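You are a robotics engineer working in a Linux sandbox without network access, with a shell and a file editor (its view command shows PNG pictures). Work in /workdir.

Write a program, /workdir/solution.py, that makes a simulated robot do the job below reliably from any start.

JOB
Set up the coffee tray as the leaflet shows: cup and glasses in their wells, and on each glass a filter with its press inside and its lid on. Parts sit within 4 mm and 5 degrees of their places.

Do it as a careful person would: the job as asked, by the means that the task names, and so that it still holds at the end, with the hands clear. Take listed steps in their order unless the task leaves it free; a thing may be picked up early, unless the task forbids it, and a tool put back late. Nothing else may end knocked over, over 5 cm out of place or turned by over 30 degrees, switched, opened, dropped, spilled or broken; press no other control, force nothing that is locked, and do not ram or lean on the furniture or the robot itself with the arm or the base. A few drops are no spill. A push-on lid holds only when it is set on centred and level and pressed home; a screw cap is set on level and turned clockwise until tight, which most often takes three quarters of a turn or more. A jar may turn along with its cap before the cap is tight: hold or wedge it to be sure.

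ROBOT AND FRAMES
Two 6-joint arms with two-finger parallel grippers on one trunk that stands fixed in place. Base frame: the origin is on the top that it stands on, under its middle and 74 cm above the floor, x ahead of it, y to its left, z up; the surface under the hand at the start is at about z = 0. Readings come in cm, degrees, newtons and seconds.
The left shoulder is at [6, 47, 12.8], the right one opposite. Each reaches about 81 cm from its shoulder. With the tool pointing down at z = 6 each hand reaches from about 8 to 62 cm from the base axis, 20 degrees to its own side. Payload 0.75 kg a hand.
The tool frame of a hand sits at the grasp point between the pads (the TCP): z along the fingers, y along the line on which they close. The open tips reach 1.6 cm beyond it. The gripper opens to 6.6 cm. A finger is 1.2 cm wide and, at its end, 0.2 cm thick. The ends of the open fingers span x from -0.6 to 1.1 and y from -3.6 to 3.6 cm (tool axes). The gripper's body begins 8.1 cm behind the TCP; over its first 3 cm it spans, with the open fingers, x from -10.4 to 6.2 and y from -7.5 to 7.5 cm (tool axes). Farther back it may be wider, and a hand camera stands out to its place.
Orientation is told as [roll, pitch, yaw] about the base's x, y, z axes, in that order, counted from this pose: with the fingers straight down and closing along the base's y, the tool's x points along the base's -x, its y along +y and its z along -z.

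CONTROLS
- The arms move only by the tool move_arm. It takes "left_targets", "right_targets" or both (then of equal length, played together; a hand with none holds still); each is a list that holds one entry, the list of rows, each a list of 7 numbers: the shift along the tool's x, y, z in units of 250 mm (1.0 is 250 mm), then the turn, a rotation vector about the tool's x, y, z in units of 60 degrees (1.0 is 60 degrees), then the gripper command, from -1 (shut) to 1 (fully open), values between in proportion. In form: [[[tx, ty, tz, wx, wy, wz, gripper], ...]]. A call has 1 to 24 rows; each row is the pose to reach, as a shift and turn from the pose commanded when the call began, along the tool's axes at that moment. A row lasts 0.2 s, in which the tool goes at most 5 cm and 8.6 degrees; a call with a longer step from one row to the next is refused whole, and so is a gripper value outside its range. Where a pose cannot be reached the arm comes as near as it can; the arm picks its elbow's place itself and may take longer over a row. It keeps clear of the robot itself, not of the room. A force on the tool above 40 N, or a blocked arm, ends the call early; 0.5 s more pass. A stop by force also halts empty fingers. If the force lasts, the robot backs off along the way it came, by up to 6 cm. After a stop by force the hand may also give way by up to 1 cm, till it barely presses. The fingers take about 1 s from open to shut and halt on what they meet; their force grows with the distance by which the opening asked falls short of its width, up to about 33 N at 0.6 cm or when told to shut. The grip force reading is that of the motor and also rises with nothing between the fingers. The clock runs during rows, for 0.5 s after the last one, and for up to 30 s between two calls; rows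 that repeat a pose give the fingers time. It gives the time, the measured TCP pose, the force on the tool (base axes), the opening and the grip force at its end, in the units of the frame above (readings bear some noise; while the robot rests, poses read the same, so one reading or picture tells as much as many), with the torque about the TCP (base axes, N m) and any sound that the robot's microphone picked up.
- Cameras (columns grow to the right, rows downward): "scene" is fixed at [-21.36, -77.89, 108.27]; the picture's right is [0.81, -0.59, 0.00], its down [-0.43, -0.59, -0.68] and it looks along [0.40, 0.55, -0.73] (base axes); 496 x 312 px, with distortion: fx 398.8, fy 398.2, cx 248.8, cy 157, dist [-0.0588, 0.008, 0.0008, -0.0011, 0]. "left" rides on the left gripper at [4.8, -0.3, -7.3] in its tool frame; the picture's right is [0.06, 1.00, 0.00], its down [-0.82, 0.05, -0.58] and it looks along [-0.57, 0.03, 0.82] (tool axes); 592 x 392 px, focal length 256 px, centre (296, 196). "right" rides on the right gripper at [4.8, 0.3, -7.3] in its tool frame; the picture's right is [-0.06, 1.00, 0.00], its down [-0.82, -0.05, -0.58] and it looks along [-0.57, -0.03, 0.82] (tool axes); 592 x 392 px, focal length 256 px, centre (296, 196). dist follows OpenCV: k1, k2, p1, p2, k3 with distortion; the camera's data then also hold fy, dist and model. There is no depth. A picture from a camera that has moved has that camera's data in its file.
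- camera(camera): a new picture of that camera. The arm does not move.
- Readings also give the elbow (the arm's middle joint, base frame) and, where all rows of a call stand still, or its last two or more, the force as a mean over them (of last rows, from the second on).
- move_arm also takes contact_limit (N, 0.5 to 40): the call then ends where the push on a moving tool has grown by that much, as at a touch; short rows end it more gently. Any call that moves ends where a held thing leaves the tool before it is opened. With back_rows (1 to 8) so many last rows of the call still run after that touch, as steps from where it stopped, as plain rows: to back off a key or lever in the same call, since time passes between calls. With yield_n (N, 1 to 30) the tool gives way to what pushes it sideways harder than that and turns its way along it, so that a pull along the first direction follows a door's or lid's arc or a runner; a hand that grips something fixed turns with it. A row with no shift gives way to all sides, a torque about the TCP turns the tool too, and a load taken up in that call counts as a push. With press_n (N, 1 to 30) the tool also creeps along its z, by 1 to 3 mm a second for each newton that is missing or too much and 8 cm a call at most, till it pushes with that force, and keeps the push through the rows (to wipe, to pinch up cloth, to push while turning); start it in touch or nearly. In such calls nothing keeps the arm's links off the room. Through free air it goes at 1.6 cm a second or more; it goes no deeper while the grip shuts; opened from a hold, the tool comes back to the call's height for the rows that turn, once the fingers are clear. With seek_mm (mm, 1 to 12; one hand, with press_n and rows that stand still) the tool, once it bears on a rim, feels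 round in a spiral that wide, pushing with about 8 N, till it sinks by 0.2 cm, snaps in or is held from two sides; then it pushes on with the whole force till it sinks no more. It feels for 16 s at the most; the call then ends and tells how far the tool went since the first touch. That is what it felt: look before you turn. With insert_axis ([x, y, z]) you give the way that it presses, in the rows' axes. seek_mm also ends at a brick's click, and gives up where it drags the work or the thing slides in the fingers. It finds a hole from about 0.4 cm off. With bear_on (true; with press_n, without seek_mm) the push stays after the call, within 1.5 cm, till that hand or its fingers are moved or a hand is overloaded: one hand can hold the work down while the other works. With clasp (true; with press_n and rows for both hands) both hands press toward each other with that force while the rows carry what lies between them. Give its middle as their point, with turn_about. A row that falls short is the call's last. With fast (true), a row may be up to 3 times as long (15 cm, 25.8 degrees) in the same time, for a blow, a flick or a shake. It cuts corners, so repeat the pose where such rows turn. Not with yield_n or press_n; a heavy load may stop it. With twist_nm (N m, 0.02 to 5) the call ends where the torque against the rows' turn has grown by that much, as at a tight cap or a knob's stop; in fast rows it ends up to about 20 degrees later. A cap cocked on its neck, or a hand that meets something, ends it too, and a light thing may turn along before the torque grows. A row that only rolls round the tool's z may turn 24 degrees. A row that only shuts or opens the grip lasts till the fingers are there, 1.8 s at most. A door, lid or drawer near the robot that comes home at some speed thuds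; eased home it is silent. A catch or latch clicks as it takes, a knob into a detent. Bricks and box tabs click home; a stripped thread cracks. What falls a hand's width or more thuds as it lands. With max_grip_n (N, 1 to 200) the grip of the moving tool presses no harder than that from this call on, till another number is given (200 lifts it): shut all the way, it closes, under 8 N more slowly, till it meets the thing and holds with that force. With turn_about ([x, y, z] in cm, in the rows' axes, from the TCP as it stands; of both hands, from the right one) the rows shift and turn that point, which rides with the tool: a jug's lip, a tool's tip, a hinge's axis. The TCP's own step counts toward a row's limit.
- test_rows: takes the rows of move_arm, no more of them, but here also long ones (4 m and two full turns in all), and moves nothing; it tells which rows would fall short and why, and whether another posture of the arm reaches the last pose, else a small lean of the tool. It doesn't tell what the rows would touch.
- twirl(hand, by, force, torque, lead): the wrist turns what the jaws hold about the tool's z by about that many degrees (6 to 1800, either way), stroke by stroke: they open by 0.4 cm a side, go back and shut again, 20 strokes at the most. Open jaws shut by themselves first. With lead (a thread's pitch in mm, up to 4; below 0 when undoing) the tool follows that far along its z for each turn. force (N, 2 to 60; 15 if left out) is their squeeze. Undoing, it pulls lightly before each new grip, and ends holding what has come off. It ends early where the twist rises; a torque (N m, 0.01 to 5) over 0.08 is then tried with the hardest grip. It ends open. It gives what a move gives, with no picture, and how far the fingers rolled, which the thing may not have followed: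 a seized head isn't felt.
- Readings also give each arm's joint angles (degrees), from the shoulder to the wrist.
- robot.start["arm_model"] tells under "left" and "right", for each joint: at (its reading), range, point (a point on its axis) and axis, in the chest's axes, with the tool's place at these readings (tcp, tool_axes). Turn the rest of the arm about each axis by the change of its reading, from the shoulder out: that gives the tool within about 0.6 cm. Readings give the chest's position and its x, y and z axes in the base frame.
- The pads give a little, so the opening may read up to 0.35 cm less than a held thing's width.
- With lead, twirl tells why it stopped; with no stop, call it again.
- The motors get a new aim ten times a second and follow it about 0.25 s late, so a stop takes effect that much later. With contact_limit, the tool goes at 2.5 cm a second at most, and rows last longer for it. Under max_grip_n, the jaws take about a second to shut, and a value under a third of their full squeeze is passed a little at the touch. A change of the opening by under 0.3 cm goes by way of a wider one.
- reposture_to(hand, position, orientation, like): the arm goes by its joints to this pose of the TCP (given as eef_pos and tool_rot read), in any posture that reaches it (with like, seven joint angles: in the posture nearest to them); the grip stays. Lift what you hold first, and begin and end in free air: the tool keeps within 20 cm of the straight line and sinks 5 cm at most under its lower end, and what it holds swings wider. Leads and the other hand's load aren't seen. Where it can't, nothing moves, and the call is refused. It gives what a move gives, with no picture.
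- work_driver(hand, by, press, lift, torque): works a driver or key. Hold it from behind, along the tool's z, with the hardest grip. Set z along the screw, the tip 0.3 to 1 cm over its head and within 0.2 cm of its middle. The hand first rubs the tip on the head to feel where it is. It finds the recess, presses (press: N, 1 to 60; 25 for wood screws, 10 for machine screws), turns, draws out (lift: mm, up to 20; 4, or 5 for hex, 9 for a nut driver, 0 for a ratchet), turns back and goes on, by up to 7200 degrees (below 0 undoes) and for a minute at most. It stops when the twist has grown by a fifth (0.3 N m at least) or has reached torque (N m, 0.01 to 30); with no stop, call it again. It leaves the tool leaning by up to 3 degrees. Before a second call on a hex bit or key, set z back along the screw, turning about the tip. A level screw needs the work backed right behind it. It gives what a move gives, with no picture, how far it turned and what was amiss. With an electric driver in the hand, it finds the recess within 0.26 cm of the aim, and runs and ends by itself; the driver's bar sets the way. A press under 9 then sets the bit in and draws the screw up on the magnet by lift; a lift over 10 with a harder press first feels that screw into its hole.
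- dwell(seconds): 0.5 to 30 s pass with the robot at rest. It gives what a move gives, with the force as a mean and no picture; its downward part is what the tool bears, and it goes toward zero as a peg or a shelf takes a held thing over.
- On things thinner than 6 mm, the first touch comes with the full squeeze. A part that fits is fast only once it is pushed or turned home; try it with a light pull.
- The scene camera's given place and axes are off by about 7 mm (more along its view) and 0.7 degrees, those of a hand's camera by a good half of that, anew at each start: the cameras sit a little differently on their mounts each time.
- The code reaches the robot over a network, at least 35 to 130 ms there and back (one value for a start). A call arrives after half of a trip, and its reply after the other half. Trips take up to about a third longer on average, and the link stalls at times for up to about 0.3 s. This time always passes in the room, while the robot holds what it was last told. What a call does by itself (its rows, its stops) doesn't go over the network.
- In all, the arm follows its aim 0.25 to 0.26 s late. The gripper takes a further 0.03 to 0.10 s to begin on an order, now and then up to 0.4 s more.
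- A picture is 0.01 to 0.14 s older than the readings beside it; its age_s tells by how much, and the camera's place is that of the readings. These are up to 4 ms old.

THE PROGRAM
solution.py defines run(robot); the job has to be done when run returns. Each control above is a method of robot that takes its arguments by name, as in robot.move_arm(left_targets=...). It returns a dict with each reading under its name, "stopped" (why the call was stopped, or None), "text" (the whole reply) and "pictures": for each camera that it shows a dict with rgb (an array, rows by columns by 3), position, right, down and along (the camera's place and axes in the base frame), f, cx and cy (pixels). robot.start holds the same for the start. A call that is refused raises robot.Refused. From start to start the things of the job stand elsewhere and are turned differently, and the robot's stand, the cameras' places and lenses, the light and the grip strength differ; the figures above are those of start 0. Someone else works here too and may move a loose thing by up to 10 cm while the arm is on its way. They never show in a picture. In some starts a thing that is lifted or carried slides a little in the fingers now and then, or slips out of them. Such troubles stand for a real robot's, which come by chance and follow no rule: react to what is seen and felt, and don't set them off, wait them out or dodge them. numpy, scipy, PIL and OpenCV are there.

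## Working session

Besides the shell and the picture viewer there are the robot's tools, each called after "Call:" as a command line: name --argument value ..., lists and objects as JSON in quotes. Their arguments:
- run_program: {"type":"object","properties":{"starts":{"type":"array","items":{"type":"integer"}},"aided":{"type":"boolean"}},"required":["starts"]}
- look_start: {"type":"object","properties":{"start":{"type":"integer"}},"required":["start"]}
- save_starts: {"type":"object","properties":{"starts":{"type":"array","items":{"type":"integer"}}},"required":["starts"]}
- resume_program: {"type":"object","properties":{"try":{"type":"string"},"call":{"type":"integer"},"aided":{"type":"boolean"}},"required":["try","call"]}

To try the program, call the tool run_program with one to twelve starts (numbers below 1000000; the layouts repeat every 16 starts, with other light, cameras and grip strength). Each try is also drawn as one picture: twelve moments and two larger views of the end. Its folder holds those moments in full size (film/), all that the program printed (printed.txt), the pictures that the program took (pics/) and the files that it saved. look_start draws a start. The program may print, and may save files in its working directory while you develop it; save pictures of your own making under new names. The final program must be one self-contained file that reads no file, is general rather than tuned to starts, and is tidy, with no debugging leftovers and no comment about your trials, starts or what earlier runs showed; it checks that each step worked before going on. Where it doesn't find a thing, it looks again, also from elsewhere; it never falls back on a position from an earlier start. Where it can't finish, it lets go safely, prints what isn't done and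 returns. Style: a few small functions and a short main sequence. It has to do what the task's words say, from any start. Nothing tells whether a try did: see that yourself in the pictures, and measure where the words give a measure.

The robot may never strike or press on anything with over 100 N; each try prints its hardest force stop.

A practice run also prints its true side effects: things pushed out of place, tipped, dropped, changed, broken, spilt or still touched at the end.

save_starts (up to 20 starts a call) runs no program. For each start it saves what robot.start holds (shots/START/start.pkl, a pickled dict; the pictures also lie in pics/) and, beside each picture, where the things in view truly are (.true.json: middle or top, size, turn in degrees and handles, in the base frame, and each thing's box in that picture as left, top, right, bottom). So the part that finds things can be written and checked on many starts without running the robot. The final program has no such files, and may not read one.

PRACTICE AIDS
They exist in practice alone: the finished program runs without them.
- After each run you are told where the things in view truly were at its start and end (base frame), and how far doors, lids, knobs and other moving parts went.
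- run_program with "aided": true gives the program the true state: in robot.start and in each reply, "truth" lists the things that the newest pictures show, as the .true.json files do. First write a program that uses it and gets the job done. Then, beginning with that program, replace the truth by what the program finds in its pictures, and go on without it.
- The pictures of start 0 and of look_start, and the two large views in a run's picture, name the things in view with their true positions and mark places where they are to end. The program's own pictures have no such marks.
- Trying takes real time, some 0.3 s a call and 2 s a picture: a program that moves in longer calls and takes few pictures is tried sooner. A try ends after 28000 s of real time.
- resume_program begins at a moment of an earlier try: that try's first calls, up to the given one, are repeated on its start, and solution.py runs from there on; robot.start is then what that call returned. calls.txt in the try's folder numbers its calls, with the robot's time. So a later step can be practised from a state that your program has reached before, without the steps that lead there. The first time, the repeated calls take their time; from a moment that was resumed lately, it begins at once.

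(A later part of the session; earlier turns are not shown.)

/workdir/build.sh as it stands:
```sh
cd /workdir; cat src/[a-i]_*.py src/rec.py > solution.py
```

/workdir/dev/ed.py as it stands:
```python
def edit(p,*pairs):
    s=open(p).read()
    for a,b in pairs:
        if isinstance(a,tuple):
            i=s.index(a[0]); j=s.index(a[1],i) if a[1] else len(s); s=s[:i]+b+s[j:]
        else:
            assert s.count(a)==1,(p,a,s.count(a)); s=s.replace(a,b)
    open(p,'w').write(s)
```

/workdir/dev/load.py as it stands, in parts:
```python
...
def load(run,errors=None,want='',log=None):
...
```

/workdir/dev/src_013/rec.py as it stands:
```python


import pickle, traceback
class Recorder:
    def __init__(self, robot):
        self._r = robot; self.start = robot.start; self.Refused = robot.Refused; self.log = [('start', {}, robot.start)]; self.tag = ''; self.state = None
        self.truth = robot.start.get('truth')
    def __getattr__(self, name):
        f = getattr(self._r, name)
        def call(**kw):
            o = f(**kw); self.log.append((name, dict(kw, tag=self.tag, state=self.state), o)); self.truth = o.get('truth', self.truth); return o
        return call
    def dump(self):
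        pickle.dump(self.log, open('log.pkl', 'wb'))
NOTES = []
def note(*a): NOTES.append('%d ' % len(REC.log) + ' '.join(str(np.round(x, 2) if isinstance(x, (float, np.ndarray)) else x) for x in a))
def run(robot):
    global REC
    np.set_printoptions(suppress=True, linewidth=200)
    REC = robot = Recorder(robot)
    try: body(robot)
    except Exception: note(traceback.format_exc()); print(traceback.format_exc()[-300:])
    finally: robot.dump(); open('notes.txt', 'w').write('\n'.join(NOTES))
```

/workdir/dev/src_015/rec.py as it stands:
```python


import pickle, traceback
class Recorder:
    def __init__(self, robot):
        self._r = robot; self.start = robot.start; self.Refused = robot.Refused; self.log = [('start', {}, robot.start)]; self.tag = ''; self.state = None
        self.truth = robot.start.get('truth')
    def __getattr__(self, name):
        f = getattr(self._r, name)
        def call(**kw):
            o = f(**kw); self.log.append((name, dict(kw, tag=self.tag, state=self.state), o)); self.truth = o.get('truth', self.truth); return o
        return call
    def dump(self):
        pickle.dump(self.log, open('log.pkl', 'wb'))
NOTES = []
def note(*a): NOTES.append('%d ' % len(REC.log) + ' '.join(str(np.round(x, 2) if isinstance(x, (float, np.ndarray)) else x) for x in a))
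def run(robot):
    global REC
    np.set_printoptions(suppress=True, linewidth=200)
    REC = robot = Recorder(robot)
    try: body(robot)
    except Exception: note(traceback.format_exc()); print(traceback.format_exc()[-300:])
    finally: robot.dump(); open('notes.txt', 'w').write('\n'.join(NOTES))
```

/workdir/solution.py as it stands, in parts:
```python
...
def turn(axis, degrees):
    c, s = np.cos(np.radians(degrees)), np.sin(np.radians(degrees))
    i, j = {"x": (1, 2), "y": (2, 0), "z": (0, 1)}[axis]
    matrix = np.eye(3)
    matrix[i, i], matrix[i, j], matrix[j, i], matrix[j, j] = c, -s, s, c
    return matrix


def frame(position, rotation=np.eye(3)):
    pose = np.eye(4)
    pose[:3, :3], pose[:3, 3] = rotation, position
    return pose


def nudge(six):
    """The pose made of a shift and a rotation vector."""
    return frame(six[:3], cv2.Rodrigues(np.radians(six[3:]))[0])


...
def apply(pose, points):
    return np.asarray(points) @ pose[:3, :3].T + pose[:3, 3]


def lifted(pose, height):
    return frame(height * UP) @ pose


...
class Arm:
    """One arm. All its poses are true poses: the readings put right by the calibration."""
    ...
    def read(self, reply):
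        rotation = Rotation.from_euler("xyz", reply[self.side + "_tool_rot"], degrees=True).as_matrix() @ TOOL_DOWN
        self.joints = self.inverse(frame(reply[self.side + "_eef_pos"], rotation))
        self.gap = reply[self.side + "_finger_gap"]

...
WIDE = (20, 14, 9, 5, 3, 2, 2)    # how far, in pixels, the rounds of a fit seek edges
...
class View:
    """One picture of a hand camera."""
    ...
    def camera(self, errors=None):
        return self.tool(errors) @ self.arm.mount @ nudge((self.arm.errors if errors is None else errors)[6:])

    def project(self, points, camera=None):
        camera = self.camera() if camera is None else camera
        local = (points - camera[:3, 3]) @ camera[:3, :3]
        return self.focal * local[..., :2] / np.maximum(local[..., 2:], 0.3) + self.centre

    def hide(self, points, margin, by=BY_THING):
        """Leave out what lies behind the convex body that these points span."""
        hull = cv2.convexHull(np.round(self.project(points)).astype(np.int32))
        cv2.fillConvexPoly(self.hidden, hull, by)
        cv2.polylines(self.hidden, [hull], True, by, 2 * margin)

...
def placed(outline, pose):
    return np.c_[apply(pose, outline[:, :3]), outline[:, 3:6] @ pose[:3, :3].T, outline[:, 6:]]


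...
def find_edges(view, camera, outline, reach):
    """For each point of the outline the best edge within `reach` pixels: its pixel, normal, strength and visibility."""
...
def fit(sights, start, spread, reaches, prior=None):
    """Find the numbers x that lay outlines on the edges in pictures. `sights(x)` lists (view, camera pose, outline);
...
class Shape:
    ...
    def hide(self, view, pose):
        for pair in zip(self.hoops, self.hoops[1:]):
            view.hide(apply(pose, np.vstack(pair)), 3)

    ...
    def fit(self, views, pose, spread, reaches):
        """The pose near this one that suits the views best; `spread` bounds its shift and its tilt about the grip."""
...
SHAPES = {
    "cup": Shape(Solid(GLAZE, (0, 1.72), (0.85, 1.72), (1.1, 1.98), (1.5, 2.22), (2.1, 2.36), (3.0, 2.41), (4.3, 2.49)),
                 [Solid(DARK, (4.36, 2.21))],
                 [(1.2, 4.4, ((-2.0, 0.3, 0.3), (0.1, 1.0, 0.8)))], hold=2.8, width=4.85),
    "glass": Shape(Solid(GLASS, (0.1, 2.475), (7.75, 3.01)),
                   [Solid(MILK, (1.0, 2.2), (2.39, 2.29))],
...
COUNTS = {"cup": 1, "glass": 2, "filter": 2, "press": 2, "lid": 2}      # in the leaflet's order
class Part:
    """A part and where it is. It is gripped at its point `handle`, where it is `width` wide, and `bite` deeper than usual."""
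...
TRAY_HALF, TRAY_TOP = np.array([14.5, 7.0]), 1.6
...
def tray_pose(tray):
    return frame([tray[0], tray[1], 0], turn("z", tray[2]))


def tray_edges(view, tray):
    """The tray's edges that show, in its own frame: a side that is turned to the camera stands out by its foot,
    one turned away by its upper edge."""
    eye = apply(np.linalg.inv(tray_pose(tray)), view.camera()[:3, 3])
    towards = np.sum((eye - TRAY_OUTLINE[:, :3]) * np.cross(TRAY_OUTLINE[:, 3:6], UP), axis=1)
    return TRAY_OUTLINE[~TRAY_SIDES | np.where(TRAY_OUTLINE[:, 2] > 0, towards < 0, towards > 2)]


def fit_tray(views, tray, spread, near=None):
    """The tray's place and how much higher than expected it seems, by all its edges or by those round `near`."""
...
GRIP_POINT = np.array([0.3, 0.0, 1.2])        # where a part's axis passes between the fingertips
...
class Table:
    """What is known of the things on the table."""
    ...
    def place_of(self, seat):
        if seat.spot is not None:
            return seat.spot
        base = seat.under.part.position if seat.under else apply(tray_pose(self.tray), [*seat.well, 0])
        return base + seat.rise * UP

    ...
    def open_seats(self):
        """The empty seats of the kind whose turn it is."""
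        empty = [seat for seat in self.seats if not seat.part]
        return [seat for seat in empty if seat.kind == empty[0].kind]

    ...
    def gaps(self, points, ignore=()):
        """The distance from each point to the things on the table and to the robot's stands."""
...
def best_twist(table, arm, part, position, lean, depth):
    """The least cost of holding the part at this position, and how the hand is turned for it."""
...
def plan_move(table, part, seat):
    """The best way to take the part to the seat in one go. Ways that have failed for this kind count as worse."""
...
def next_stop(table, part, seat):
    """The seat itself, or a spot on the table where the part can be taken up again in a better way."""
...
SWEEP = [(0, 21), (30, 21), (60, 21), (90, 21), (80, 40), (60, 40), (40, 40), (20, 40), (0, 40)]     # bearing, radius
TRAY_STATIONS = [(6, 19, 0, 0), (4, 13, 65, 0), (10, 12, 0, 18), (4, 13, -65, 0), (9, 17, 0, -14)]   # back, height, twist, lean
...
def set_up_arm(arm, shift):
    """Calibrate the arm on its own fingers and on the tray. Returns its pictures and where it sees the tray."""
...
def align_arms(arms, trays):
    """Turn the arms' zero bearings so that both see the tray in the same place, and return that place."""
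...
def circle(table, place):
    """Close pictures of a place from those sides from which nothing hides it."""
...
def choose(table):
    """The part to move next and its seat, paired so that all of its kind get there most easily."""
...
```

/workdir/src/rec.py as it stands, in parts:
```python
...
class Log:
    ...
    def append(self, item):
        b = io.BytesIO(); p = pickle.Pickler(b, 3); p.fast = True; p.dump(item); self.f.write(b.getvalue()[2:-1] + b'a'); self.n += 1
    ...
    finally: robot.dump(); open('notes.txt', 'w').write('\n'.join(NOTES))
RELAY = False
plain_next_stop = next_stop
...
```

```bash
cd /workdir; cat > dev/t49.py <<'E'
# replay of the tray check from an unaided run's pictures
import sys,glob,json,pickle,types
exec(open(sys.argv[1]).read())
def pics(run):
    J=sorted([j for j in glob.glob(run+'/pics/*.json') if '/000_' not in j],key=lambda j:int(j.split('/')[-1].split('_')[0]))
    return {int(j.split('/')[-1].split('_')[0]):j for j in J}
def pic(j): return dict(json.load(open(j)),rgb=cv2.imread(j[:-4]+'png')[...,::-1].copy())
tiles=[]
for run,s,cases in (('runs/028_start104',104,[(92,'cup',0)]),('runs/030_start112',112,[(218,'glass',None),(154,'cup',0),(179,'cup',0)])):
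    robot=types.SimpleNamespace(start=pickle.load(open('shots/%d/start.pkl'%s,'rb'))); P=pics(run); it=iter(P.values())
    table=Table([Arm(robot,side) for side in ('left','right')])
    sweep=lambda arm,shift=0:[View(arm,pic(next(it))) for _ in SWEEP]
    study_tray=lambda arm,tray:[View(arm,pic(next(it))) for _ in TRAY_STATIONS]
    views,trays=zip(*[set_up_arm(arm,0) for arm in table.arms]); table.tray=align_arms(table.arms,trays); print(s,table.tray,[np.round(a.errors,1) for a in table.arms])
    for n,kind,si in cases:
        arm=table.arms['right' in P[n]]; part=Part(kind,[0,0,0]); arm.gap=part.width; p=pic(P[n]); v=View(arm,p); arm.joints=v.joints
        pose=frame(apply(arm.pose,GRIP_POINT)-part.handle); pose=part.shape.fit([v],pose,[.5,.1,.5,1,5],WIDE); part.shape.hide(v,pose)
        seat=table.seats[si] if si is not None else min(table.seats[1:3],key=lambda q:np.linalg.norm(table.place_of(q)-arm.pose[:3,3]))
        if kind!='cup': SHAPES['cup'].hide(v,frame(table.place_of(table.seats[0])))
        near=table.place_of(seat); found,good,seen=fit_tray([v],table.tray,[1,1,2,.2],near); print(n,np.round(found-np.r_[table.tray,0],2),good,seen)
        e=tray_edges(v,table.tray); e=e[np.linalg.norm(apply(tray_pose(table.tray),e[:,:3])-near,axis=1)<11]; o=placed(e,lifted(tray_pose(found),found[3]))
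        px,nm,st,sn=find_edges(v,v.camera(),o,2); b=v.project(o[:,:3]); gap=((px-b)*nm).sum(1); im=cv2.resize(p['rgb'][...,::-1],None,fx=2,fy=2)
        for q,a,g,k in zip(b,st,gap,sn):
            if k: cv2.circle(im,tuple(np.round(2*q+.5).astype(int).tolist()),2,(0,255,0) if a>.05 and abs(g)<.8 else (0,0,255) if a>.05 else (255,0,0),-1)
        tiles.append(im[:400,560:])
cv2.imwrite('v.png',np.vstack([np.hstack(tiles[:2]),np.hstack(tiles[2:])]))
E
python3 dev/t49.py solution.py
```

```text
104 [ 31.67065214   4.64368275 265.4087693 ] [array([-2. , -0.2,  0.4,  2.8,  0.2,  0.7,  0.1, -0.2,  0.4, -0.7, -0.1,
        0.2]), array([ 2.4,  0.3, -0.7, -3.9, -3.4, -0.4,  0.1, -0.1,  0.3, -0.3, -0.2,
        0.4])]
92 [-0.21 -0.84 -0.   -0.03] 23 72
112 [ 30.06440182   0.76891155 334.69182202] [array([ 0.8, -0.1, -0.2,  0.6, -2.4, -2.7, -0.2,  0. , -0.4, -0.4,  0.2,
        0.1]), array([ 1.2,  0.3, -0.1, -5.7,  1.6, -0.9, -0. ,  0. ,  0.3, -0.5, -0.3,
       -0.1])]
218 [0.39 1.05 1.42 0.03] 18 69
154 [-0.01 -0.17  0.33  0.04] 66 66
179 [-0.09 -0.21  0.28  0.06] 66 66
```

View /workdir/v.png

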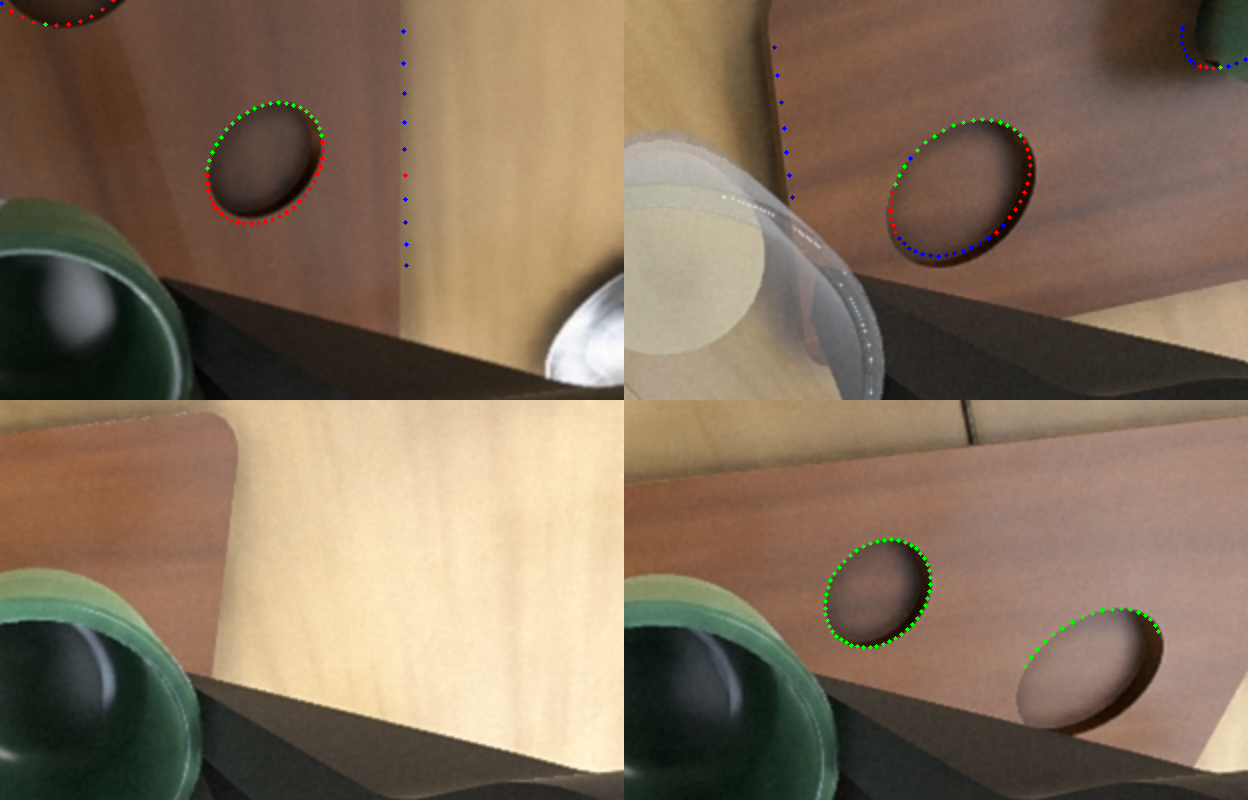

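```bash
cd /workdir; python3 - <<'E'
exec(open('dev/ed.py').read())
import shutil; shutil.copy('dev/t49.py','dev/t50.py')
edit('dev/t50.py',("        e=tray_edges(v,table.tray); e=","""        print('   joints',np.round(v.joints),'cam',np.round(v.camera()[:3,3],1))
        for sp in (.4,.8):
            f2,g2,s2=fit_tray([v],table.tray,[1,1,2,sp],near); print('   spread',sp,np.round(f2-np.r_[table.tray,0],2),g2,s2)
        E=placed(tray_edges(v,table.tray),tray_pose(table.tray))
        for reaches in ((30,24)+WIDE,WIDE):
            x,g2,s2=fit(lambda x:[(v,v.camera(arm.errors+np.r_[x,np.zeros(6)]),E)],np.zeros(6),[1,1,1,2,2,2],reaches); print('   joints free',np.round(x,1),g2,s2)
            x,g2,s2=fit(lambda x:[(v,frame(x[:3])@v.camera()@nudge(np.r_[0,0,0,x[3:]]),E)],np.zeros(6),[1,1,1,2,2,2],reaches); print('   camera free',np.round(x,2),g2,s2)
        e=tray_edges(v,table.tray); e="""))
E
python3 dev/t50.py solution.py; cat runs/028_start104/pics/09[23]_right.json; echo; cat runs/030_start112/pics/21[89]_right.json
```

```text
104 [ 31.67065214   4.64368275 265.4087693 ] [array([-2. , -0.2,  0.4,  2.8,  0.2,  0.7,  0.1, -0.2,  0.4, -0.7, -0.1,
        0.2]), array([ 2.4,  0.3, -0.7, -3.9, -3.4, -0.4,  0.1, -0.1,  0.3, -0.3, -0.2,
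        0.4])]
92 [-0.21 -0.84 -0.   -0.03] 23 72
   joints [ 56.  53.  25.   4. 106.  -7.] cam [33.7 -2.7 19.3]
   spread 0.4 [-0.42 -0.68 -0.13 -0.68] 48 74
   spread 0.8 [-0.46 -0.66 -0.13 -0.83] 62 74
   joints free [-0.1 -0.6 -0.5  0.1 -0.9 -0.2] 76 83
   camera free [ 0.21  0.14  0.7  -1.8   0.1  -0.05] 74 83
   joints free [-0.1 -0.6 -0.5  0.1 -0.9 -0.2] 76 83
   camera free [ 0.21  0.14  0.7  -1.8   0.1  -0.05] 74 83
112 [ 30.06440182   0.76891155 334.69182202] [array([ 0.8, -0.1, -0.2,  0.6, -2.4, -2.7, -0.2,  0. , -0.4, -0.4,  0.2,
        0.1]), array([ 1.2,  0.3, -0.1, -5.7,  1.6, -0.9, -0. ,  0. ,  0.3, -0.5, -0.3,
       -0.1])]
218 [0.39 1.05 1.42 0.03] 18 69
   joints [ 42.  51.  22.   5. 104. -10.] cam [ 44.  -12.2  22.5]
   spread 0.4 [0.42 0.98 1.52 0.14] 17 69
   spread 0.8 [0.76 0.69 0.81 1.1 ] 36 65
   joints free [ 0.4  1.1  0.8 -0.4  1.2  0.6] 52 61
   camera free [-0.62 -0.16 -1.16  1.73 -0.35 -0.25] 47 63
   joints free [ 0.4  1.1  0.8 -0.4  1.2  0.6] 52 61
   camera free [-0.62 -0.17 -1.16  1.75 -0.36 -0.21] 47 64
154 [-0.01 -0.17  0.33  0.04] 66 66
   joints [71. 32. 62.  6. 83. 10.] cam [19.2 -2.3 19.6]
   spread 0.4 [-0.01 -0.17  0.34  0.05] 66 66
   spread 0.8 [-0.01 -0.17  0.34  0.05] 66 66
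   joints free [ 0.   0.1 -0.1  0.  -0.4  0.4] 80 81
   camera free [-0.01  0.19 -0.06 -0.12 -0.15  0.28] 80 81
   joints free [ 0.   0.1 -0.1  0.  -0.4  0.4] 80 81
   camera free [-0.01  0.19 -0.06 -0.12 -0.16  0.29] 80 81
179 [-0.09 -0.21  0.28  0.06] 66 66
   joints [53. 33. 59.  6. 88. -8.] cam [33.5 -9.6 20.6]
   spread 0.4 [-0.08 -0.22  0.28  0.1 ] 66 66
   spread 0.8 [-0.08 -0.22  0.28  0.11] 66 66
   joints free [ 0.2  0.1 -0.  -0.3 -0.3  0.6] 71 77
   camera free [-0.09  0.21 -0.02 -0.13 -0.47  0.05] 71 77
   joints free [ 0.2  0.1 -0.  -0.3 -0.3  0.6] 71 77
   camera free [-0.09  0.21 -0.02 -0.12 -0.47  0.05] 71 77
{"position": [34.44, -4.22, 19.84], "right": [-0.8672, 0.4926, 0.0726], "down": [0.4552, 0.7251, 0.5167], "along": [0.2019, 0.4811, -0.8531], "f": 255.7, "cx": 296.0, "cy": 196.0, "age_s": 0.017}{"position": [34.44, -4.18, 19.99], "right": [-0.8674, 0.4921, 0.0725], "down": [0.4536, 0.7228, 0.5214], "along": [0.2042, 0.4852, -0.8503], "f": 255.7, "cx": 296.0, "cy": 196.0, "age_s": 0.025}
{"position": [44.04, -12.04, 22.78], "right": [-0.7665, 0.6371, 0.0819], "down": [0.5423, 0.5734, 0.6141], "along": [0.3442, 0.5151, -0.785], "f": 255.7, "cx": 296.0, "cy": 196.0, "age_s": 0.029}{"position": [44.04, -12.05, 22.75], "right": [-0.7665, 0.637, 0.0822], "down": [0.5431, 0.5744, 0.6125], "along": [0.3429, 0.5141, -0.7862], "f": 255.7, "cx": 296.0, "cy": 196.0, "age_s": 0.039}
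```

```bash
cd /workdir; cat > dev/t51.py <<'E'
# the planner on random layouts
import sys,pickle,types,time
exec(open('/workdir/solution.py').read())
robot=types.SimpleNamespace(start=pickle.load(open('shots/104/start.pkl','rb'))); rng=np.random.default_rng(int(sys.argv[1]))
arms=[Arm(robot,s) for s in ('left','right')]; res=[]; t0=time.time()
while time.time()-t0<float(sys.argv[2]):
    t=Table(arms); yaw=rng.uniform(-180,180) if rng.random()<.4 else rng.normal(-90,8)
    t.tray=np.array([rng.uniform(23,44),rng.uniform(-12,9),yaw]); ext=np.abs(turn('z',yaw)[0,:2])@TRAY_HALF
    if t.tray[0]-ext<9 or t.tray[0]+ext>51.5: continue
    t.leaflet=np.array([max(t.tray[0]+ext+8,rng.uniform(50,61)),t.tray[1]+rng.uniform(-9,9),rng.uniform(-8,8)])
    for kind,n in COUNTS.items():
        for k in range(n):
            while True:
                p=np.array([rng.uniform(4.5,60),rng.uniform(-49,49),0]); side=(1,-1)[k] if n==2 else 0
                if side*p[1]<-14 or min(np.hypot(*(p-a.shoulder)[:2]) for a in arms)>59.5 or min(np.hypot(*(p-a.shoulder)[:2]) for a in arms)<14.5: continue
                if t.gaps(p[None])[0]>SHAPES[kind].radius+3 and all(np.hypot(*(p-q.position)[:2])>8.5 for q in t.parts): break
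            t.parts.append(Part(kind,p))
    relays=0; out='ok'
    while t.open_seats():
        part,seat=choose(t); stop=next_stop(t,part,seat); plan=plan_move(t,part,stop)
        if plan.arm is None or relays>6:
            can=[a.side for a in arms for l in (0,8,16,24,32) if best_twist(t,a,part,part.position,l,0)[0]<np.inf]
            out='%s at %s -> %s pick:%s tray %s leaflet %s near %s'%(part.kind,part.position[:2].round(),t.place_of(seat).round(),set(can),t.tray.round(),t.leaflet.round(),[(q.kind,(q.position-part.position)[:2].round().tolist()) for q in t.parts if 0<np.hypot(*(q.position-part.position)[:2])<13]); print(out); break
        part.position=t.place_of(stop)
        if stop is seat: part.seat,seat.part=seat,part
        else: relays+=1
    res.append((out=='ok',relays))
r=np.array(res); print(len(r),'layouts, feasible',r[:,0].sum(),'with relays',(r[:,1]>0).sum())
E
(OMP_NUM_THREADS=1 python3 dev/t51.py 1 400 > /tmp/a1 2>&1 &) ; OMP_NUM_THREADS=1 python3 dev/t51.py 2 400 > /tmp/a2 2>&1; sleep 20; cat /tmp/a1 /tmp/a2 | cut -c1-260
```

```text
360 layouts, feasible 360 with relays 20
371 layouts, feasible 371 with relays 17
```

```bash
cd /workdir; sh build.sh; sed -i 's/^RELAY = False/RELAY = True/' solution.py; grep -n "^RELAY = " solution.py
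```

```text
1504:RELAY = True
```

Call:
run_program --starts '[90,91,92,93,94,95]' --aided true

```text
start 90: the program ran to its end; ended at 750 s after 523 calls; force stops 0; side effects: none; picture: runs/032_start90/film.png
truly, at the start (base frame, cm): coffee tray middle [33.1, -11.2, 0.8], turned -98.0 degrees; coffee glass middle [43.4, 29.0, 3.9], turned -121.0 degrees; coffee filter middle [19.4, 32.3, 2.9], turned -55.0 degrees; filter press middle [46.4, 10.5, 1.9], turned -24.0 degrees; filter lid middle [24.5, 15.9, 1.7], turned 102.0 degrees; coffee glass middle [41.5, -44.4, 3.9], turned -108.0 degrees; coffee filter middle [42.7, -33.7, 2.9], turned 86.0 degrees; filter press middle [15.8, -34.9, 1.9], turned 77.0 degrees; filter lid middle [14.5, -18.6, 1.7], turned -76.0 degrees; green tea cup middle [11.1, -3.1, 2.2], turned 130.0 degrees; leaflet middle [64.6, -18.1, 13.3], turned -85.0 degrees
truly, at the end (base frame, cm): coffee tray middle [33.1, -11.2, 0.8], turned -98.0 degrees; coffee glass middle [35.2, -3.0, 4.7], turned -155.0 degrees; coffee filter middle [35.2, -2.9, 10.8], turned -18.0 degrees; filter lid middle [35.2, -2.8, 14.7], turned 102.0 degrees; coffee glass middle [32.9, -19.6, 4.7], turned -67.0 degrees; coffee filter middle [33.0, -19.6, 10.8], turned 111.0 degrees; filter lid middle [33.0, -19.7, 14.7], turned -103.0 degrees; green tea cup middle [30.3, -10.8, 3.0], turned 101.0 degrees
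The tray is set.

start 91: the program ran to its end; ended at 814 s after 551 calls; force stops 0; side effects: none; picture: runs/032_start91/film.png
truly, at the start (base frame, cm): coffee tray middle [32.0, -4.7, 0.8], turned -110.0 degrees; coffee glass middle [50.7, 25.2, 3.9], turned -29.0 degrees; coffee filter middle [36.8, 21.1, 2.9], turned -142.0 degrees; filter press middle [32.9, 35.3, 1.9], turned -71.0 degrees; filter lid middle [13.3, 30.9, 1.7], turned 160.0 degrees; coffee glass middle [43.5, -41.9, 3.9], turned -85.0 degrees; coffee filter middle [24.1, -27.6, 2.9], turned -97.0 degrees; filter press middle [5.0, -25.8, 1.9], turned -89.0 degrees; filter lid middle [5.1, -10.4, 1.7], turned 161.0 degrees; green tea cup middle [34.3, -32.4, 2.2], turned 177.0 degrees; leaflet middle [59.4, -8.3, 13.3], turned -92.0 degrees
truly, at the end (base frame, cm): coffee tray middle [32.0, -4.7, 0.8], turned -110.0 degrees; coffee filter middle [35.7, 3.0, 10.8], turned -157.0 degrees; filter lid middle [35.6, 3.0, 14.7], turned -159.0 degrees; coffee glass middle [30.1, -13.1, 4.7], turned -38.0 degrees; coffee filter middle [30.1, -13.0, 10.8], turned -91.0 degrees; filter lid middle [30.0, -13.0, 14.7], turned 138.0 degrees; green tea cup middle [29.3, -3.8, 3.0], turned -149.0 degrees
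the lid is not where it was
The tray is set.

start 92: the program ran to its end; ended at 777 s after 523 calls; force stops 0; side effects: none; picture: runs/032_start92/film.png
truly, at the start (base frame, cm): coffee tray middle [23.5, -1.0, 0.8], turned 54.0 degrees; coffee glass middle [44.3, 0.3, 3.9], turned 71.0 degrees; coffee filter middle [20.0, 26.3, 2.9], turned -113.0 degrees; filter press middle [38.0, 19.6, 1.9], turned 153.0 degrees; filter lid middle [38.2, 33.2, 1.7], turned 131.0 degrees; coffee glass middle [39.7, -32.4, 3.9], turned -180.0 degrees; coffee filter middle [31.6, -23.0, 2.9], turned -90.0 degrees; filter press middle [22.7, -33.5, 1.9], turned 172.0 degrees; filter lid middle [43.9, -15.3, 1.7], turned -117.0 degrees; green tea cup middle [17.1, -23.4, 2.2], turned -150.0 degrees; leaflet middle [63.0, 4.6, 13.3], turned -95.0 degrees
truly, at the end (base frame, cm): coffee tray middle [23.5, -1.0, 0.8], turned 54.0 degrees; coffee glass middle [27.7, 6.4, 4.7], turned 60.0 degrees; coffee filter middle [27.7, 6.6, 10.8], turned -119.0 degrees; filter lid middle [27.7, 6.7, 14.7], turned 94.0 degrees; coffee glass middle [17.7, -7.2, 4.7], turned -130.0 degrees; coffee filter middle [17.8, -7.1, 10.8], turned -60.0 degrees; filter lid middle [17.8, -7.1, 14.7], turned -86.0 degrees; green tea cup middle [25.8, -2.6, 3.0], turned -149.0 degrees
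The tray is set.

start 93: the program ran to its end; ended at 746 s after 533 calls; force stops 0; side effects: none; picture: runs/032_start93/film.png
truly, at the start (base frame, cm): coffee tray middle [41.1, -4.7, 0.8], turned -93.0 degrees; coffee glass middle [53.4, 24.3, 3.9], turned -144.0 degrees; coffee filter middle [20.2, 1.1, 2.9], turned 25.0 degrees; filter press middle [37.8, 24.8, 1.9], turned 93.0 degrees; filter lid middle [33.4, 36.8, 1.7], turned 69.0 degrees; coffee glass middle [56.2, -40.8, 3.9], turned -61.0 degrees; coffee filter middle [27.0, -38.1, 2.9], turned -122.0 degrees; filter press middle [40.2, -30.0, 1.9], turned 28.0 degrees; filter lid middle [52.8, -25.2, 1.7], turned 4.0 degrees; green tea cup middle [18.4, -15.5, 2.2], turned -52.0 degrees; leaflet middle [70.3, -6.9, 13.3], turned -94.0 degrees
truly, at the end (base frame, cm): coffee tray middle [41.1, -4.7, 0.8], turned -93.0 degrees; coffee glass middle [42.6, 3.8, 4.7], turned -168.0 degrees; coffee filter middle [42.6, 3.7, 10.8], turned 48.0 degrees; filter lid middle [42.6, 3.7, 14.7], turned 39.0 degrees; coffee glass middle [41.7, -13.2, 4.7], turned -25.0 degrees; coffee filter middle [41.8, -13.2, 10.8], turned -102.0 degrees; filter lid middle [41.8, -13.2, 14.7], turned 25.0 degrees; green tea cup middle [38.4, -4.4, 3.0], turned -68.0 degrees
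The tray is set.

start 94: the program ran to its end; ended at 2648 s after 1569 calls; force stops 0; side effects: none; picture: runs/032_start94/film.png
truly, at the start (base frame, cm): coffee tray middle [44.0, 8.0, 0.8], turned -87.0 degrees; coffee glass middle [51.0, 36.5, 3.9], turned -146.0 degrees; coffee filter middle [16.0, 15.0, 2.9], turned 165.0 degrees; filter press middle [48.8, 49.5, 1.9], turned 35.0 degrees; filter lid middle [38.8, 32.2, 1.7], turned 161.0 degrees; coffee glass middle [39.6, -40.4, 3.9], turned -57.0 degrees; coffee filter middle [47.3, -17.2, 2.9], turned -127.0 degrees; filter press middle [33.9, -22.6, 1.9], turned 82.0 degrees; filter lid middle [35.7, -31.2, 1.7], turned -94.0 degrees; green tea cup middle [22.8, -11.4, 2.2], turned 68.0 degrees; leaflet middle [68.1, -0.4, 13.3], turned -98.0 degrees
truly, at the end (base frame, cm): coffee tray middle [44.0, 8.0, 0.8], turned -87.0 degrees; coffee glass middle [44.5, 16.4, 4.7], turned -171.0 degrees; coffee filter middle [44.5, 16.3, 10.8], turned -161.0 degrees; filter press middle [48.8, 49.5, 1.9], turned 35.0 degrees; filter lid middle [38.8, 32.2, 1.7], turned 161.0 degrees; coffee glass middle [45.5, -0.5, 4.7], turned -18.0 degrees; coffee filter middle [45.4, -0.6, 10.8], turned -101.0 degrees; filter press middle [52.6, 11.2, 2.7], turned 77.0 degrees; filter lid middle [35.7, -31.2, 1.7], turned -94.0 degrees; green tea cup middle [41.3, 7.7, 3.0], turned 88.0 degrees
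the press does not sit as it should
a press was not found
the press is not where it was
the press is not where it was
a press was not found
the press is not where it was
a press was not found
a press was not found
the press is not where it was
the press has fallen where it cannot be gripped
a press was not found
a press was not found
the press has fallen where it cannot be gripped
a press was not found
a press was not found
Not in place: press, press, lid, lid

start 95: the program ran to its end; ended at 720 s after 511 calls; force stops 0; side effects: none; picture: runs/032_start95/film.png
truly, at the start (base frame, cm): coffee tray middle [33.6, -6.8, 0.8], turned -89.0 degrees; coffee glass middle [58.9, 19.2, 3.9], turned 138.0 degrees; coffee filter middle [20.8, 24.6, 2.9], turned 128.0 degrees; filter press middle [45.8, -13.7, 1.9], turned 38.0 degrees; filter lid middle [39.1, 21.6, 1.7], turned -57.0 degrees; coffee glass middle [42.4, -45.2, 3.9], turned -37.0 degrees; coffee filter middle [29.4, -29.2, 2.9], turned -62.0 degrees; filter press middle [45.3, -32.4, 1.9], turned 90.0 degrees; filter lid middle [5.8, -23.1, 1.7], turned 9.0 degrees; green tea cup middle [18.9, 7.5, 2.2], turned -43.0 degrees; leaflet middle [62.6, -13.2, 13.3], turned -91.0 degrees
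truly, at the end (base frame, cm): coffee tray middle [33.6, -6.8, 0.8], turned -89.0 degrees; coffee glass middle [34.4, 1.8, 4.7], turned 107.0 degrees; coffee filter middle [34.5, 1.8, 10.8], turned 128.0 degrees; filter lid middle [34.4, 1.9, 14.7], turned -73.0 degrees; coffee glass middle [34.8, -15.2, 4.7], turned 14.0 degrees; coffee filter middle [34.8, -15.1, 10.8], turned -53.0 degrees; filter lid middle [34.9, -15.1, 14.7], turned -31.0 degrees; green tea cup middle [30.8, -6.9, 3.0], turned -62.0 degrees
The tray is set.
```

```bash
cd /workdir; cp dev/final_v2.py solution.py; cmp solution.py runs/030_start112/solution.py && echo "final restored"; python3 dev/ev.py 031; for s in 90 91 92 93 94 95; do grep -E "^[0-9]+ (cup|glass|filter|press|lid) " runs/031_start$s/notes.txt | grep -vc None; done
```

```text
final restored
0
0
0
0
0
0
grep: runs/031_start90/notes.txt: No such file or directory
grep: runs/031_start91/notes.txt: No such file or directory
grep: runs/031_start92/notes.txt: No such file or directory
grep: runs/031_start93/notes.txt: No such file or directory
grep: runs/031_start94/notes.txt: No such file or directory
grep: runs/031_start95/notes.txt: No such file or directory
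```

```bash
cd /workdir; python3 dev/ev.py 032; n=$(grep -n "does not sit" runs/032_start94/notes.txt | head -1 | cut -d: -f1); sed -n "$((n-45)),$((n+5))p" runs/032_start94/notes.txt | cut -c1-170; grep -n "SETBACK\|stand up\|put down\| size " runs/032_start94/notes.txt | cut -c1-120
```

```text
90 9 g1.6 f1.8 p1.1 l1.1 g1.1 f0.8 p0.8 l1.4 c0.3 | 
91 9 g1.0 f0.7 p1.5 l0.4 g0.7 f1.6 p1.5 l2.5 c0.9 | 431  lid is not where it was
92 9 g0.7 f1.4 p1.4 l2.4 g0.9 f2.2 p1.9 l2.2 c0.6 | 
93 9 g0.6 f1.5 p1.6 l1.5 g0.9 f0.7 p1.5 l0.7 c1.8 | 
94 5 g0.9 f1.7 g1.5 f2.5 c1.8 | 377  press does not sit as it should; 471 SETBACK a press was not found; 560  press is not where it was; 618  press is not where it was; 709 SETBACK a
95 9 g1.0 f1.9 p1.9 l2.4 g1.0 f1.0 p0.5 l1.9 c0.5 | 
337   refine [0.11 0.11 0.04] 28
337   over 6 [ 0.02 -0.05  0.57]
339   held [-0.69 -0.01 -0.1  -0.03  4.33  0.  ] 0.36 1.04
339   refine [0.03 0.01 0.01] 7
339   over 7 [-0.35 -0.42  0.34]
341   held [ 0.  0. -0.  0.  0.  0.] 0.04 1.04
341   down [-0.14 -0.    1.91] 1.49
343   held [ 0.  0.  0. -0. -0.  0.] 0.0 1.04
343   room 1.86
345   held [ 0.  0.  0. -0. -0.  0.] 0.0 1.04
345   pin filter [-0.29 -0.1  -0.01] 0.8
345   room 2.98
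348   held [ 0. -0.  0. -0.  0. -0.] 0.02 1.04
350   held [ 0.  0. -0.  0. -0.  0.] 0.02 1.04
350   refine [-0.02  0.07  0.  ] 2
350   over 0 [0.25 0.01 0.46]
352   held [ 0.  0.  0. -0.  0. -0.] 0.13 1.04
352   refine [0.02 0.01 0.  ] 2
352   over 1 [0.01 0.14 0.23]
354   held [ 0.  0.  0. -0.  0. -0.] 0.06 1.04
354   refine [ 0.04 -0.05  0.  ] 3
354   over 2 [0.04 0.02 0.24]
356   held [-0.  0.  0. -0. -0. -0.] 0.02 1.04
356   down [0.18 0.26 1.89] 2.46
358   held [ 0.  0.  0.  0.  0. -0.] 0.0 1.04
358   room 2.23
360   held [ 0. -0.  0. -0.  0. -0.] 0.03 1.04
360   pin filter [ 0.06 -0.07 -0.01] 0.81
360   room 2.98
363   held [-0.71 -0.04 -0.52 -0.25  4.9  -0.  ] 0.4 1.04
365   held [-0.4  -0.03 -0.25 -0.23  2.95 -0.  ] 0.39 1.04
365   refine [ 0.01 -0.    0.  ] 1
365   over 0 [-0.32 -0.3   0.08]
367   held [-0.58 -0.01  0.12 -0.2   6.42 -0.  ] 0.45 1.04
367   refine [0. 0. 0.] 0
367   over 1 [-0.28 -0.33  0.13]
369   held [-0.43  0.03  0.11  0.14  3.96  0.  ] 0.36 1.04
369   refine [0. 0. 0.] 0
369   over 2 [-0.24 -0.42  0.01]
371   held [ 0.  0.  0. -0.  0. -0.] 0.2 1.04
371   refine [0. 0. 0.] 0
371   over 3 [ 0.04 -0.    0.04]
373   held [ 0.  0. -0.  0. -0.  0.] 0.02 1.04
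373   down [0.1  0.1  0.35] 0.86
377   sits press [0. 0. 0.] 0.0 0.0
377 SETBACK the press does not sit as it should
379   room 6.16
419 box (0.376955509185791, array([44.,  8., 93.]))
419   support lid 1.71
419   support lid 1.55
419   support press 1.39
298:377 SETBACK the press does not sit as it should
310:428   size [49.46 49.5   0.  ] 0.78 [49.48 49.49 -0.02] 0.84 [[ 0.5  -0.87  0.01 49.48]
320:437   size [45.03 16.58 10.5 ] 0.32 [45.51 16.49 14.23] 164.81 [[ 0.97 -0.   -0.26 45.51]
328:447   size [41.71  7.88  3.8 ] 0.07 [43.63  8.69  5.97] 37.28 [[ 0.8   0.06  0.6  43.63]
335:453   size [50.  -3.5  0. ] 0.25 [48.73 -4.91  5.26] 163.08 [[ 0.48 -0.87 -0.15 48.73]
342:461   size [44.  5.  0.] 0.08 [41.76  3.55  2.14] 34.59 [[ 0.   -1.    0.05 41.76]
351:471   size [ 14. -62.   0.] 0.13 [ 12.08 -60.92   2.13] 119.07 [[  0.     1.     0.01  12.08]
355:471 SETBACK a press was not found
366:518   size [49.37 49.47  0.  ] 0.77 [49.47 49.5   0.  ] 0.54 [[ 0.5   0.87  0.   49.47]
372:521   size [46. 12.  0.] 0.29 [50.29 11.01  4.21] 142.59 [[ 0.8   0.04 -0.6  50.29]
381:532   size [ 0.  61.5  0. ] 0.01 [ 0.  61.5  0. ] 0.0 [[ 1.   0.   0.   0. ]
391:541   size [45.11 16.62 10.5 ] 0.31 [45.48 16.63 14.21] 165.51 [[ 0.97  0.02 -0.24 45.48]
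399:551   size [41.78  7.93  3.8 ] 0.08 [43.87  9.8   6.12] 16.78 [[ 0.96 -0.    0.29 43.87]
405:556   size [49.  -4.5  0. ] 0.45 [47.12 -6.83  3.03] 74.23 [[-0.02 -1.   -0.06 47.12]
409:556 stand up press 74.23 right 48.97 21
412:560 SETBACK the press is not where it was
424:611   size [49.42 49.48  0.  ] 0.79 [49.47 49.49 -0.02] 0.34 [[ 1.   -0.    0.   49.47]
430:614   size [51. 11.  0.] 0.76 [51.77 11.59  2.67] 83.26 [[-0.11 -0.25 -0.96 51.77]
434:614 stand up press 83.26 left -81.75 28
437:618 SETBACK the press is not where it was
449:669   size [49.48 49.51  0.  ] 0.78 [49.47 49.49 -0.01] 0.3 [[ 1.   -0.    0.   49.47]
455:674   size [43.5  4.5  0. ] 0.14 [39.23  2.94  2.65] 126.32 [[-0.55 -0.38  0.74 39.23]
464:684   size [ 14. -62.   0.] 0.13 [ 13.06 -60.95   2.17] 119.95 [[ -0.     1.    -0.    13.06]
474:693   size [45.02 16.57 10.5 ] 0.27 [45.45 16.45 13.11] 124.88 [[-0.53  0.36  0.77 45.45]
482:703   size [41.7   7.87  3.8 ] 0.09 [38.6   4.36  6.26] 111.45 [[-0.09 -0.97  0.21 38.6 ]
489:709   size [49.5 -4.   0. ] 0.42 [47.12 -6.8   3.11] 75.66 [[-0.02 -1.   -0.06 47.12]
493:709 SETBACK a press was not found
504:756   size [49.41 49.51  0.  ] 0.8 [49.46 49.49 -0.03] 0.54 [[ 1.   -0.    0.   49.46]
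510:759   size [46. 12.  0.] 0.26 [50.4  11.05  3.85] 112.37 [[ 0.38  0.19 -0.91 50.4 ]
519:770   size [ 0.  61.5  0. ] 0.0 [ 0.  61.5  0. ] 0.0 [[ 1.   0.   0.   0. ]
526:778   size [43.5  4.   0. ] 0.11 [40.64  3.59  3.98] 144.24 [[-0.7  -0.51  0.5  40.64]
536:787   size [45.07 16.62 10.5 ] 0.32 [45.54 16.54 14.21] 163.86 [[ 0.96  0.01 -0.28 45.54]
544:797   size [41.77  7.91  3.8 ] 0.07 [38.61  5.18  6.21] 123.9 [[-0.56  0.02  0.83 38.61]
550:802   size [49.  -4.5  0. ] 0.43 [47.03 -6.81  3.04] 74.76 [[-0.02 -1.   -0.06 47.03]
554:802 stand up press 74.76 right 48.89 21
557:806 SETBACK the press is not where it was
569:857   size [49.45 49.47  0.  ] 0.79 [49.47 49.5   0.01] 0.36 [[ 0.5   0.87  0.01 49.47]
578:868   size [ 0.  61.5  0. ] 0.01 [ 0.  61.5  0. ] 0.0 [[ 1.   0.   0.   0. ]
585:874   size [43.5  4.5  0. ] 0.1 [40.54  2.9   5.24] 178.97 [[-1.    0.   -0.01 40.54]
595:883   size [45.04 16.58 10.5 ] 0.3 [45.54 16.54 14.18] 164.41 [[ 0.96  0.   -0.27 45.54]
603:893   size [41.75  7.87  3.8 ] 0.06 [37.85  9.57  6.57] 128.55 [[-0.58  0.42  0.7  37.85]
609:898   size [49.5 -4.5  0. ] 0.41 [47.14 -6.83  3.05] 74.49 [[-0.02 -1.   -0.05 47.14]
613:898 SETBACK a press was not found
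624:945   size [49.47 49.49  0.  ] 0.77 [49.47 49.49 -0.05] 0.9 [[ 1.   -0.    0.   49.47]
633:955   size [ 14. -62.   0.] 0.2 [ 17.09 -60.57   2.07] 106.09 [[ -0.07   0.99   0.1   17.09]
640:961   size [43.5  4.5  0. ] 0.16 [39.23  3.11  2.72] 127.47 [[-0.56 -0.36  0.74 39.23]
650:970   size [45.04 16.58 10.5 ] 0.31 [45.54 16.48 14.19] 164.48 [[ 0.96 -0.   -0.27 45.54]
658:980   size [41.72  7.88  3.8 ] 0.08 [38.65  4.35  6.22] 110.03 [[-0.08 -0.98  0.18 38.65]
664:985   size [50.  -3.5  0. ] 0.4 [47.11 -6.92  3.99] 77.61 [[-0.02 -1.   -0.06 47.11]
668:985 SETBACK a press was not found
679:1032   size [49.44 49.51  0.  ] 0.77 [49.46 49.5   0.  ] 0.4 [[ 0.5   0.87  0.01 49.46]
685:1035   size [46. 12.  0.] 0.26 [50.44 10.5   4.19] 141.33 [[ 0.78  0.01 -0.62 50.44]
694:1046   size [ 0.  61.5  0. ] 0.0 [ 0.  61.5  0. ] 0.0 [[ 1.   0.   0.   0. ]
701:1054   size [43.5  4.   0. ] 0.1 [40.59  3.55  4.01] 144.42 [[-0.7  -0.51  0.49 40.59]
711:1063   size [45.09 16.6  10.5 ] 0.34 [45.51 16.61 14.22] 164.2 [[ 0.96  0.02 -0.27 45.51]
719:1073   size [41.78  7.9   3.8 ] 0.07 [45.98  9.49  5.81] 56.32 [[-0.39  0.7  -0.6  45.98]
725:1078   size [49.  -4.5  0. ] 0.43 [47.14 -6.82  3.05] 74.52 [[-0.02 -1.   -0.06 47.14]
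729:1078 stand up press 74.52 right -130.93 -28
732:1082 SETBACK the press is not where it was
744:1133   size [49.44 49.48  0.  ] 0.79 [49.46 49.49 -0.02] 0.17 [[ 1.   -0.    0.   49.46]
753:1144   size [ 0.  61.5  0. ] 0.01 [ 0.  61.5  0. ] 0.0 [[ 1.   0.   0.   0. ]
759:1147   size [51. 11.  0.] 0.74 [51.82 11.41  1.86] 98.92 [[-0.15  0.24  0.96 51.82]
763:1147 SETBACK the press has fallen where it cannot be gripped
774:1194   size [49.46 49.5   0.  ] 0.79 [49.46 49.49 -0.03] 0.76 [[ 0.5  -0.87  0.   49.46]
783:1204   size [ 14. -62.   0.] 0.13 [ 11.5  -60.92   2.15] 119.32 [[  0.     1.     0.03  11.5 ]
790:1210   size [44.  5.  0.] 0.09 [41.17  3.62  3.67] 163.66 [[ 0.48 -0.87 -0.13 41.17]
800:1219   size [45.05 16.59 10.5 ] 0.33 [45.57 16.46 14.16] 163.9 [[ 0.96 -0.01 -0.28 45.57]
808:1229   size [41.73  7.9   3.8 ] 0.08 [45.73  8.38  8.63] 144.07 [[ 0.81 -0.01 -0.59 45.73]
814:1234   size [49.5 -4.   0. ] 0.37 [47.07 -6.8   3.12] 75.9 [[-0.02 -1.   -0.05 47.07]
818:1234 SETBACK a press was not found
829:1281   size [49.4 49.5  0. ] 0.79 [49.47 49.49 -0.02] 0.35 [[ 1.   -0.    0.   49.47]
835:1284   size [46. 12.  0.] 0.25 [50.2  10.41  4.27] 145.41 [[ 0.82 -0.02 -0.57 50.2 ]
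844:1295   size [ 0.  61.5  0. ] 0.0 [ 0.  61.5  0. ] 0.0 [[ 1.   0.   0.   0. ]
851:1303   size [43.5  4.   0. ] 0.15 [41.51  5.33  1.83] 54.76 [[ 0.53  0.42  0.73 41.51]
861:1312   size [45.08 16.61 10.5 ] 0.31 [44.62 16.28 14.63] 165.15 [[-0.48 -0.87  0.06 44.62]
869:1322   size [41.76  7.91  3.8 ] 0.09 [43.3   8.68  6.42] 54.96 [[ 0.58  0.08  0.81 43.3 ]
875:1327   size [49.  -4.5  0. ] 0.41 [47.09 -6.83  3.03] 74.37 [[-0.02 -1.   -0.05 47.09]
879:1327 SETBACK a press was not found
890:1374   size [49.45 49.47  0.  ] 0.79 [49.47 49.49 -0.01] 0.72 [[ 1.   -0.    0.   49.47]
899:1385   size [ 0.  61.5  0. ] 0.01 [ 0.  61.5  0. ] 0.0 [[ 1.   0.   0.   0. ]
905:1388   size [51. 11.  0.] 0.63 [51.51 11.55  1.91] 56.95 [[-0.55 -0.03 -0.84 51.51]
909:1388 SETBACK the press has fallen where it cannot be gripped
920:1435   size [49.48 49.48  0.  ] 0.8 [49.48 49.49 -0.  ] 0.62 [[ 1.   -0.    0.   49.48]
929:1445   size [ 14. -62.   0.] 0.16 [ 15.97 -60.87   3.61] 173.66 [[ -1.    -0.     0.02  15.97]
936:1451   size [43.5  4.5  0. ] 0.15 [39.14  3.07  2.67] 126.58 [[-0.6   0.01  0.8  39.14]
946:1460   size [45.02 16.56 10.5 ] 0.31 [45.51 16.54 14.21] 164.91 [[ 0.97  0.01 -0.26 45.51]
954:1470   size [41.71  7.86  3.8 ] 0.07 [38.83  4.41  4.44] 18.24 [[ 0.47 -0.87  0.16 38.83]
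960:1475   size [50.  -3.5  0. ] 0.42 [47.12 -6.89  3.99] 77.49 [[-0.02 -1.   -0.06 47.12]
964:1475 SETBACK a press was not found
975:1522   size [49.42 49.5   0.  ] 0.78 [49.46 49.49  0.01] 0.24 [[ 0.5   0.87  0.   49.46]
981:1526   size [46. 12.  0.] 0.26 [50.18 10.39  4.26] 145.52 [[ 0.82 -0.02 -0.57 50.18]
990:1537   size [ 0.  61.5  0. ] 0.0 [ 0.  61.5  0. ] 0.0 [[ 1.   0.   0.   0. ]
998:1546   size [43.   3.5  0. ] 0.07 [43.16  4.57  2.9 ] 107.2 [[ 0.29  0.18 -0.94 43.16]
1008:1555   size [45.09 16.58 10.5 ] 0.3 [45.48 16.56 14.2 ] 165.69 [[ 0.97  0.01 -0.24 45.48]
1016:1565   size [41.77  7.88  3.8 ] 0.06 [46.35 10.08  7.72] 111.9 [[ 0.37  0.12 -0.92 46.35]
1022:1570   size [49.  -4.5  0. ] 0.42 [47.08 -6.8   3.05] 74.59 [[-0.02 -1.   -0.05 47.08]
1026:1570 SETBACK a press was not found
```

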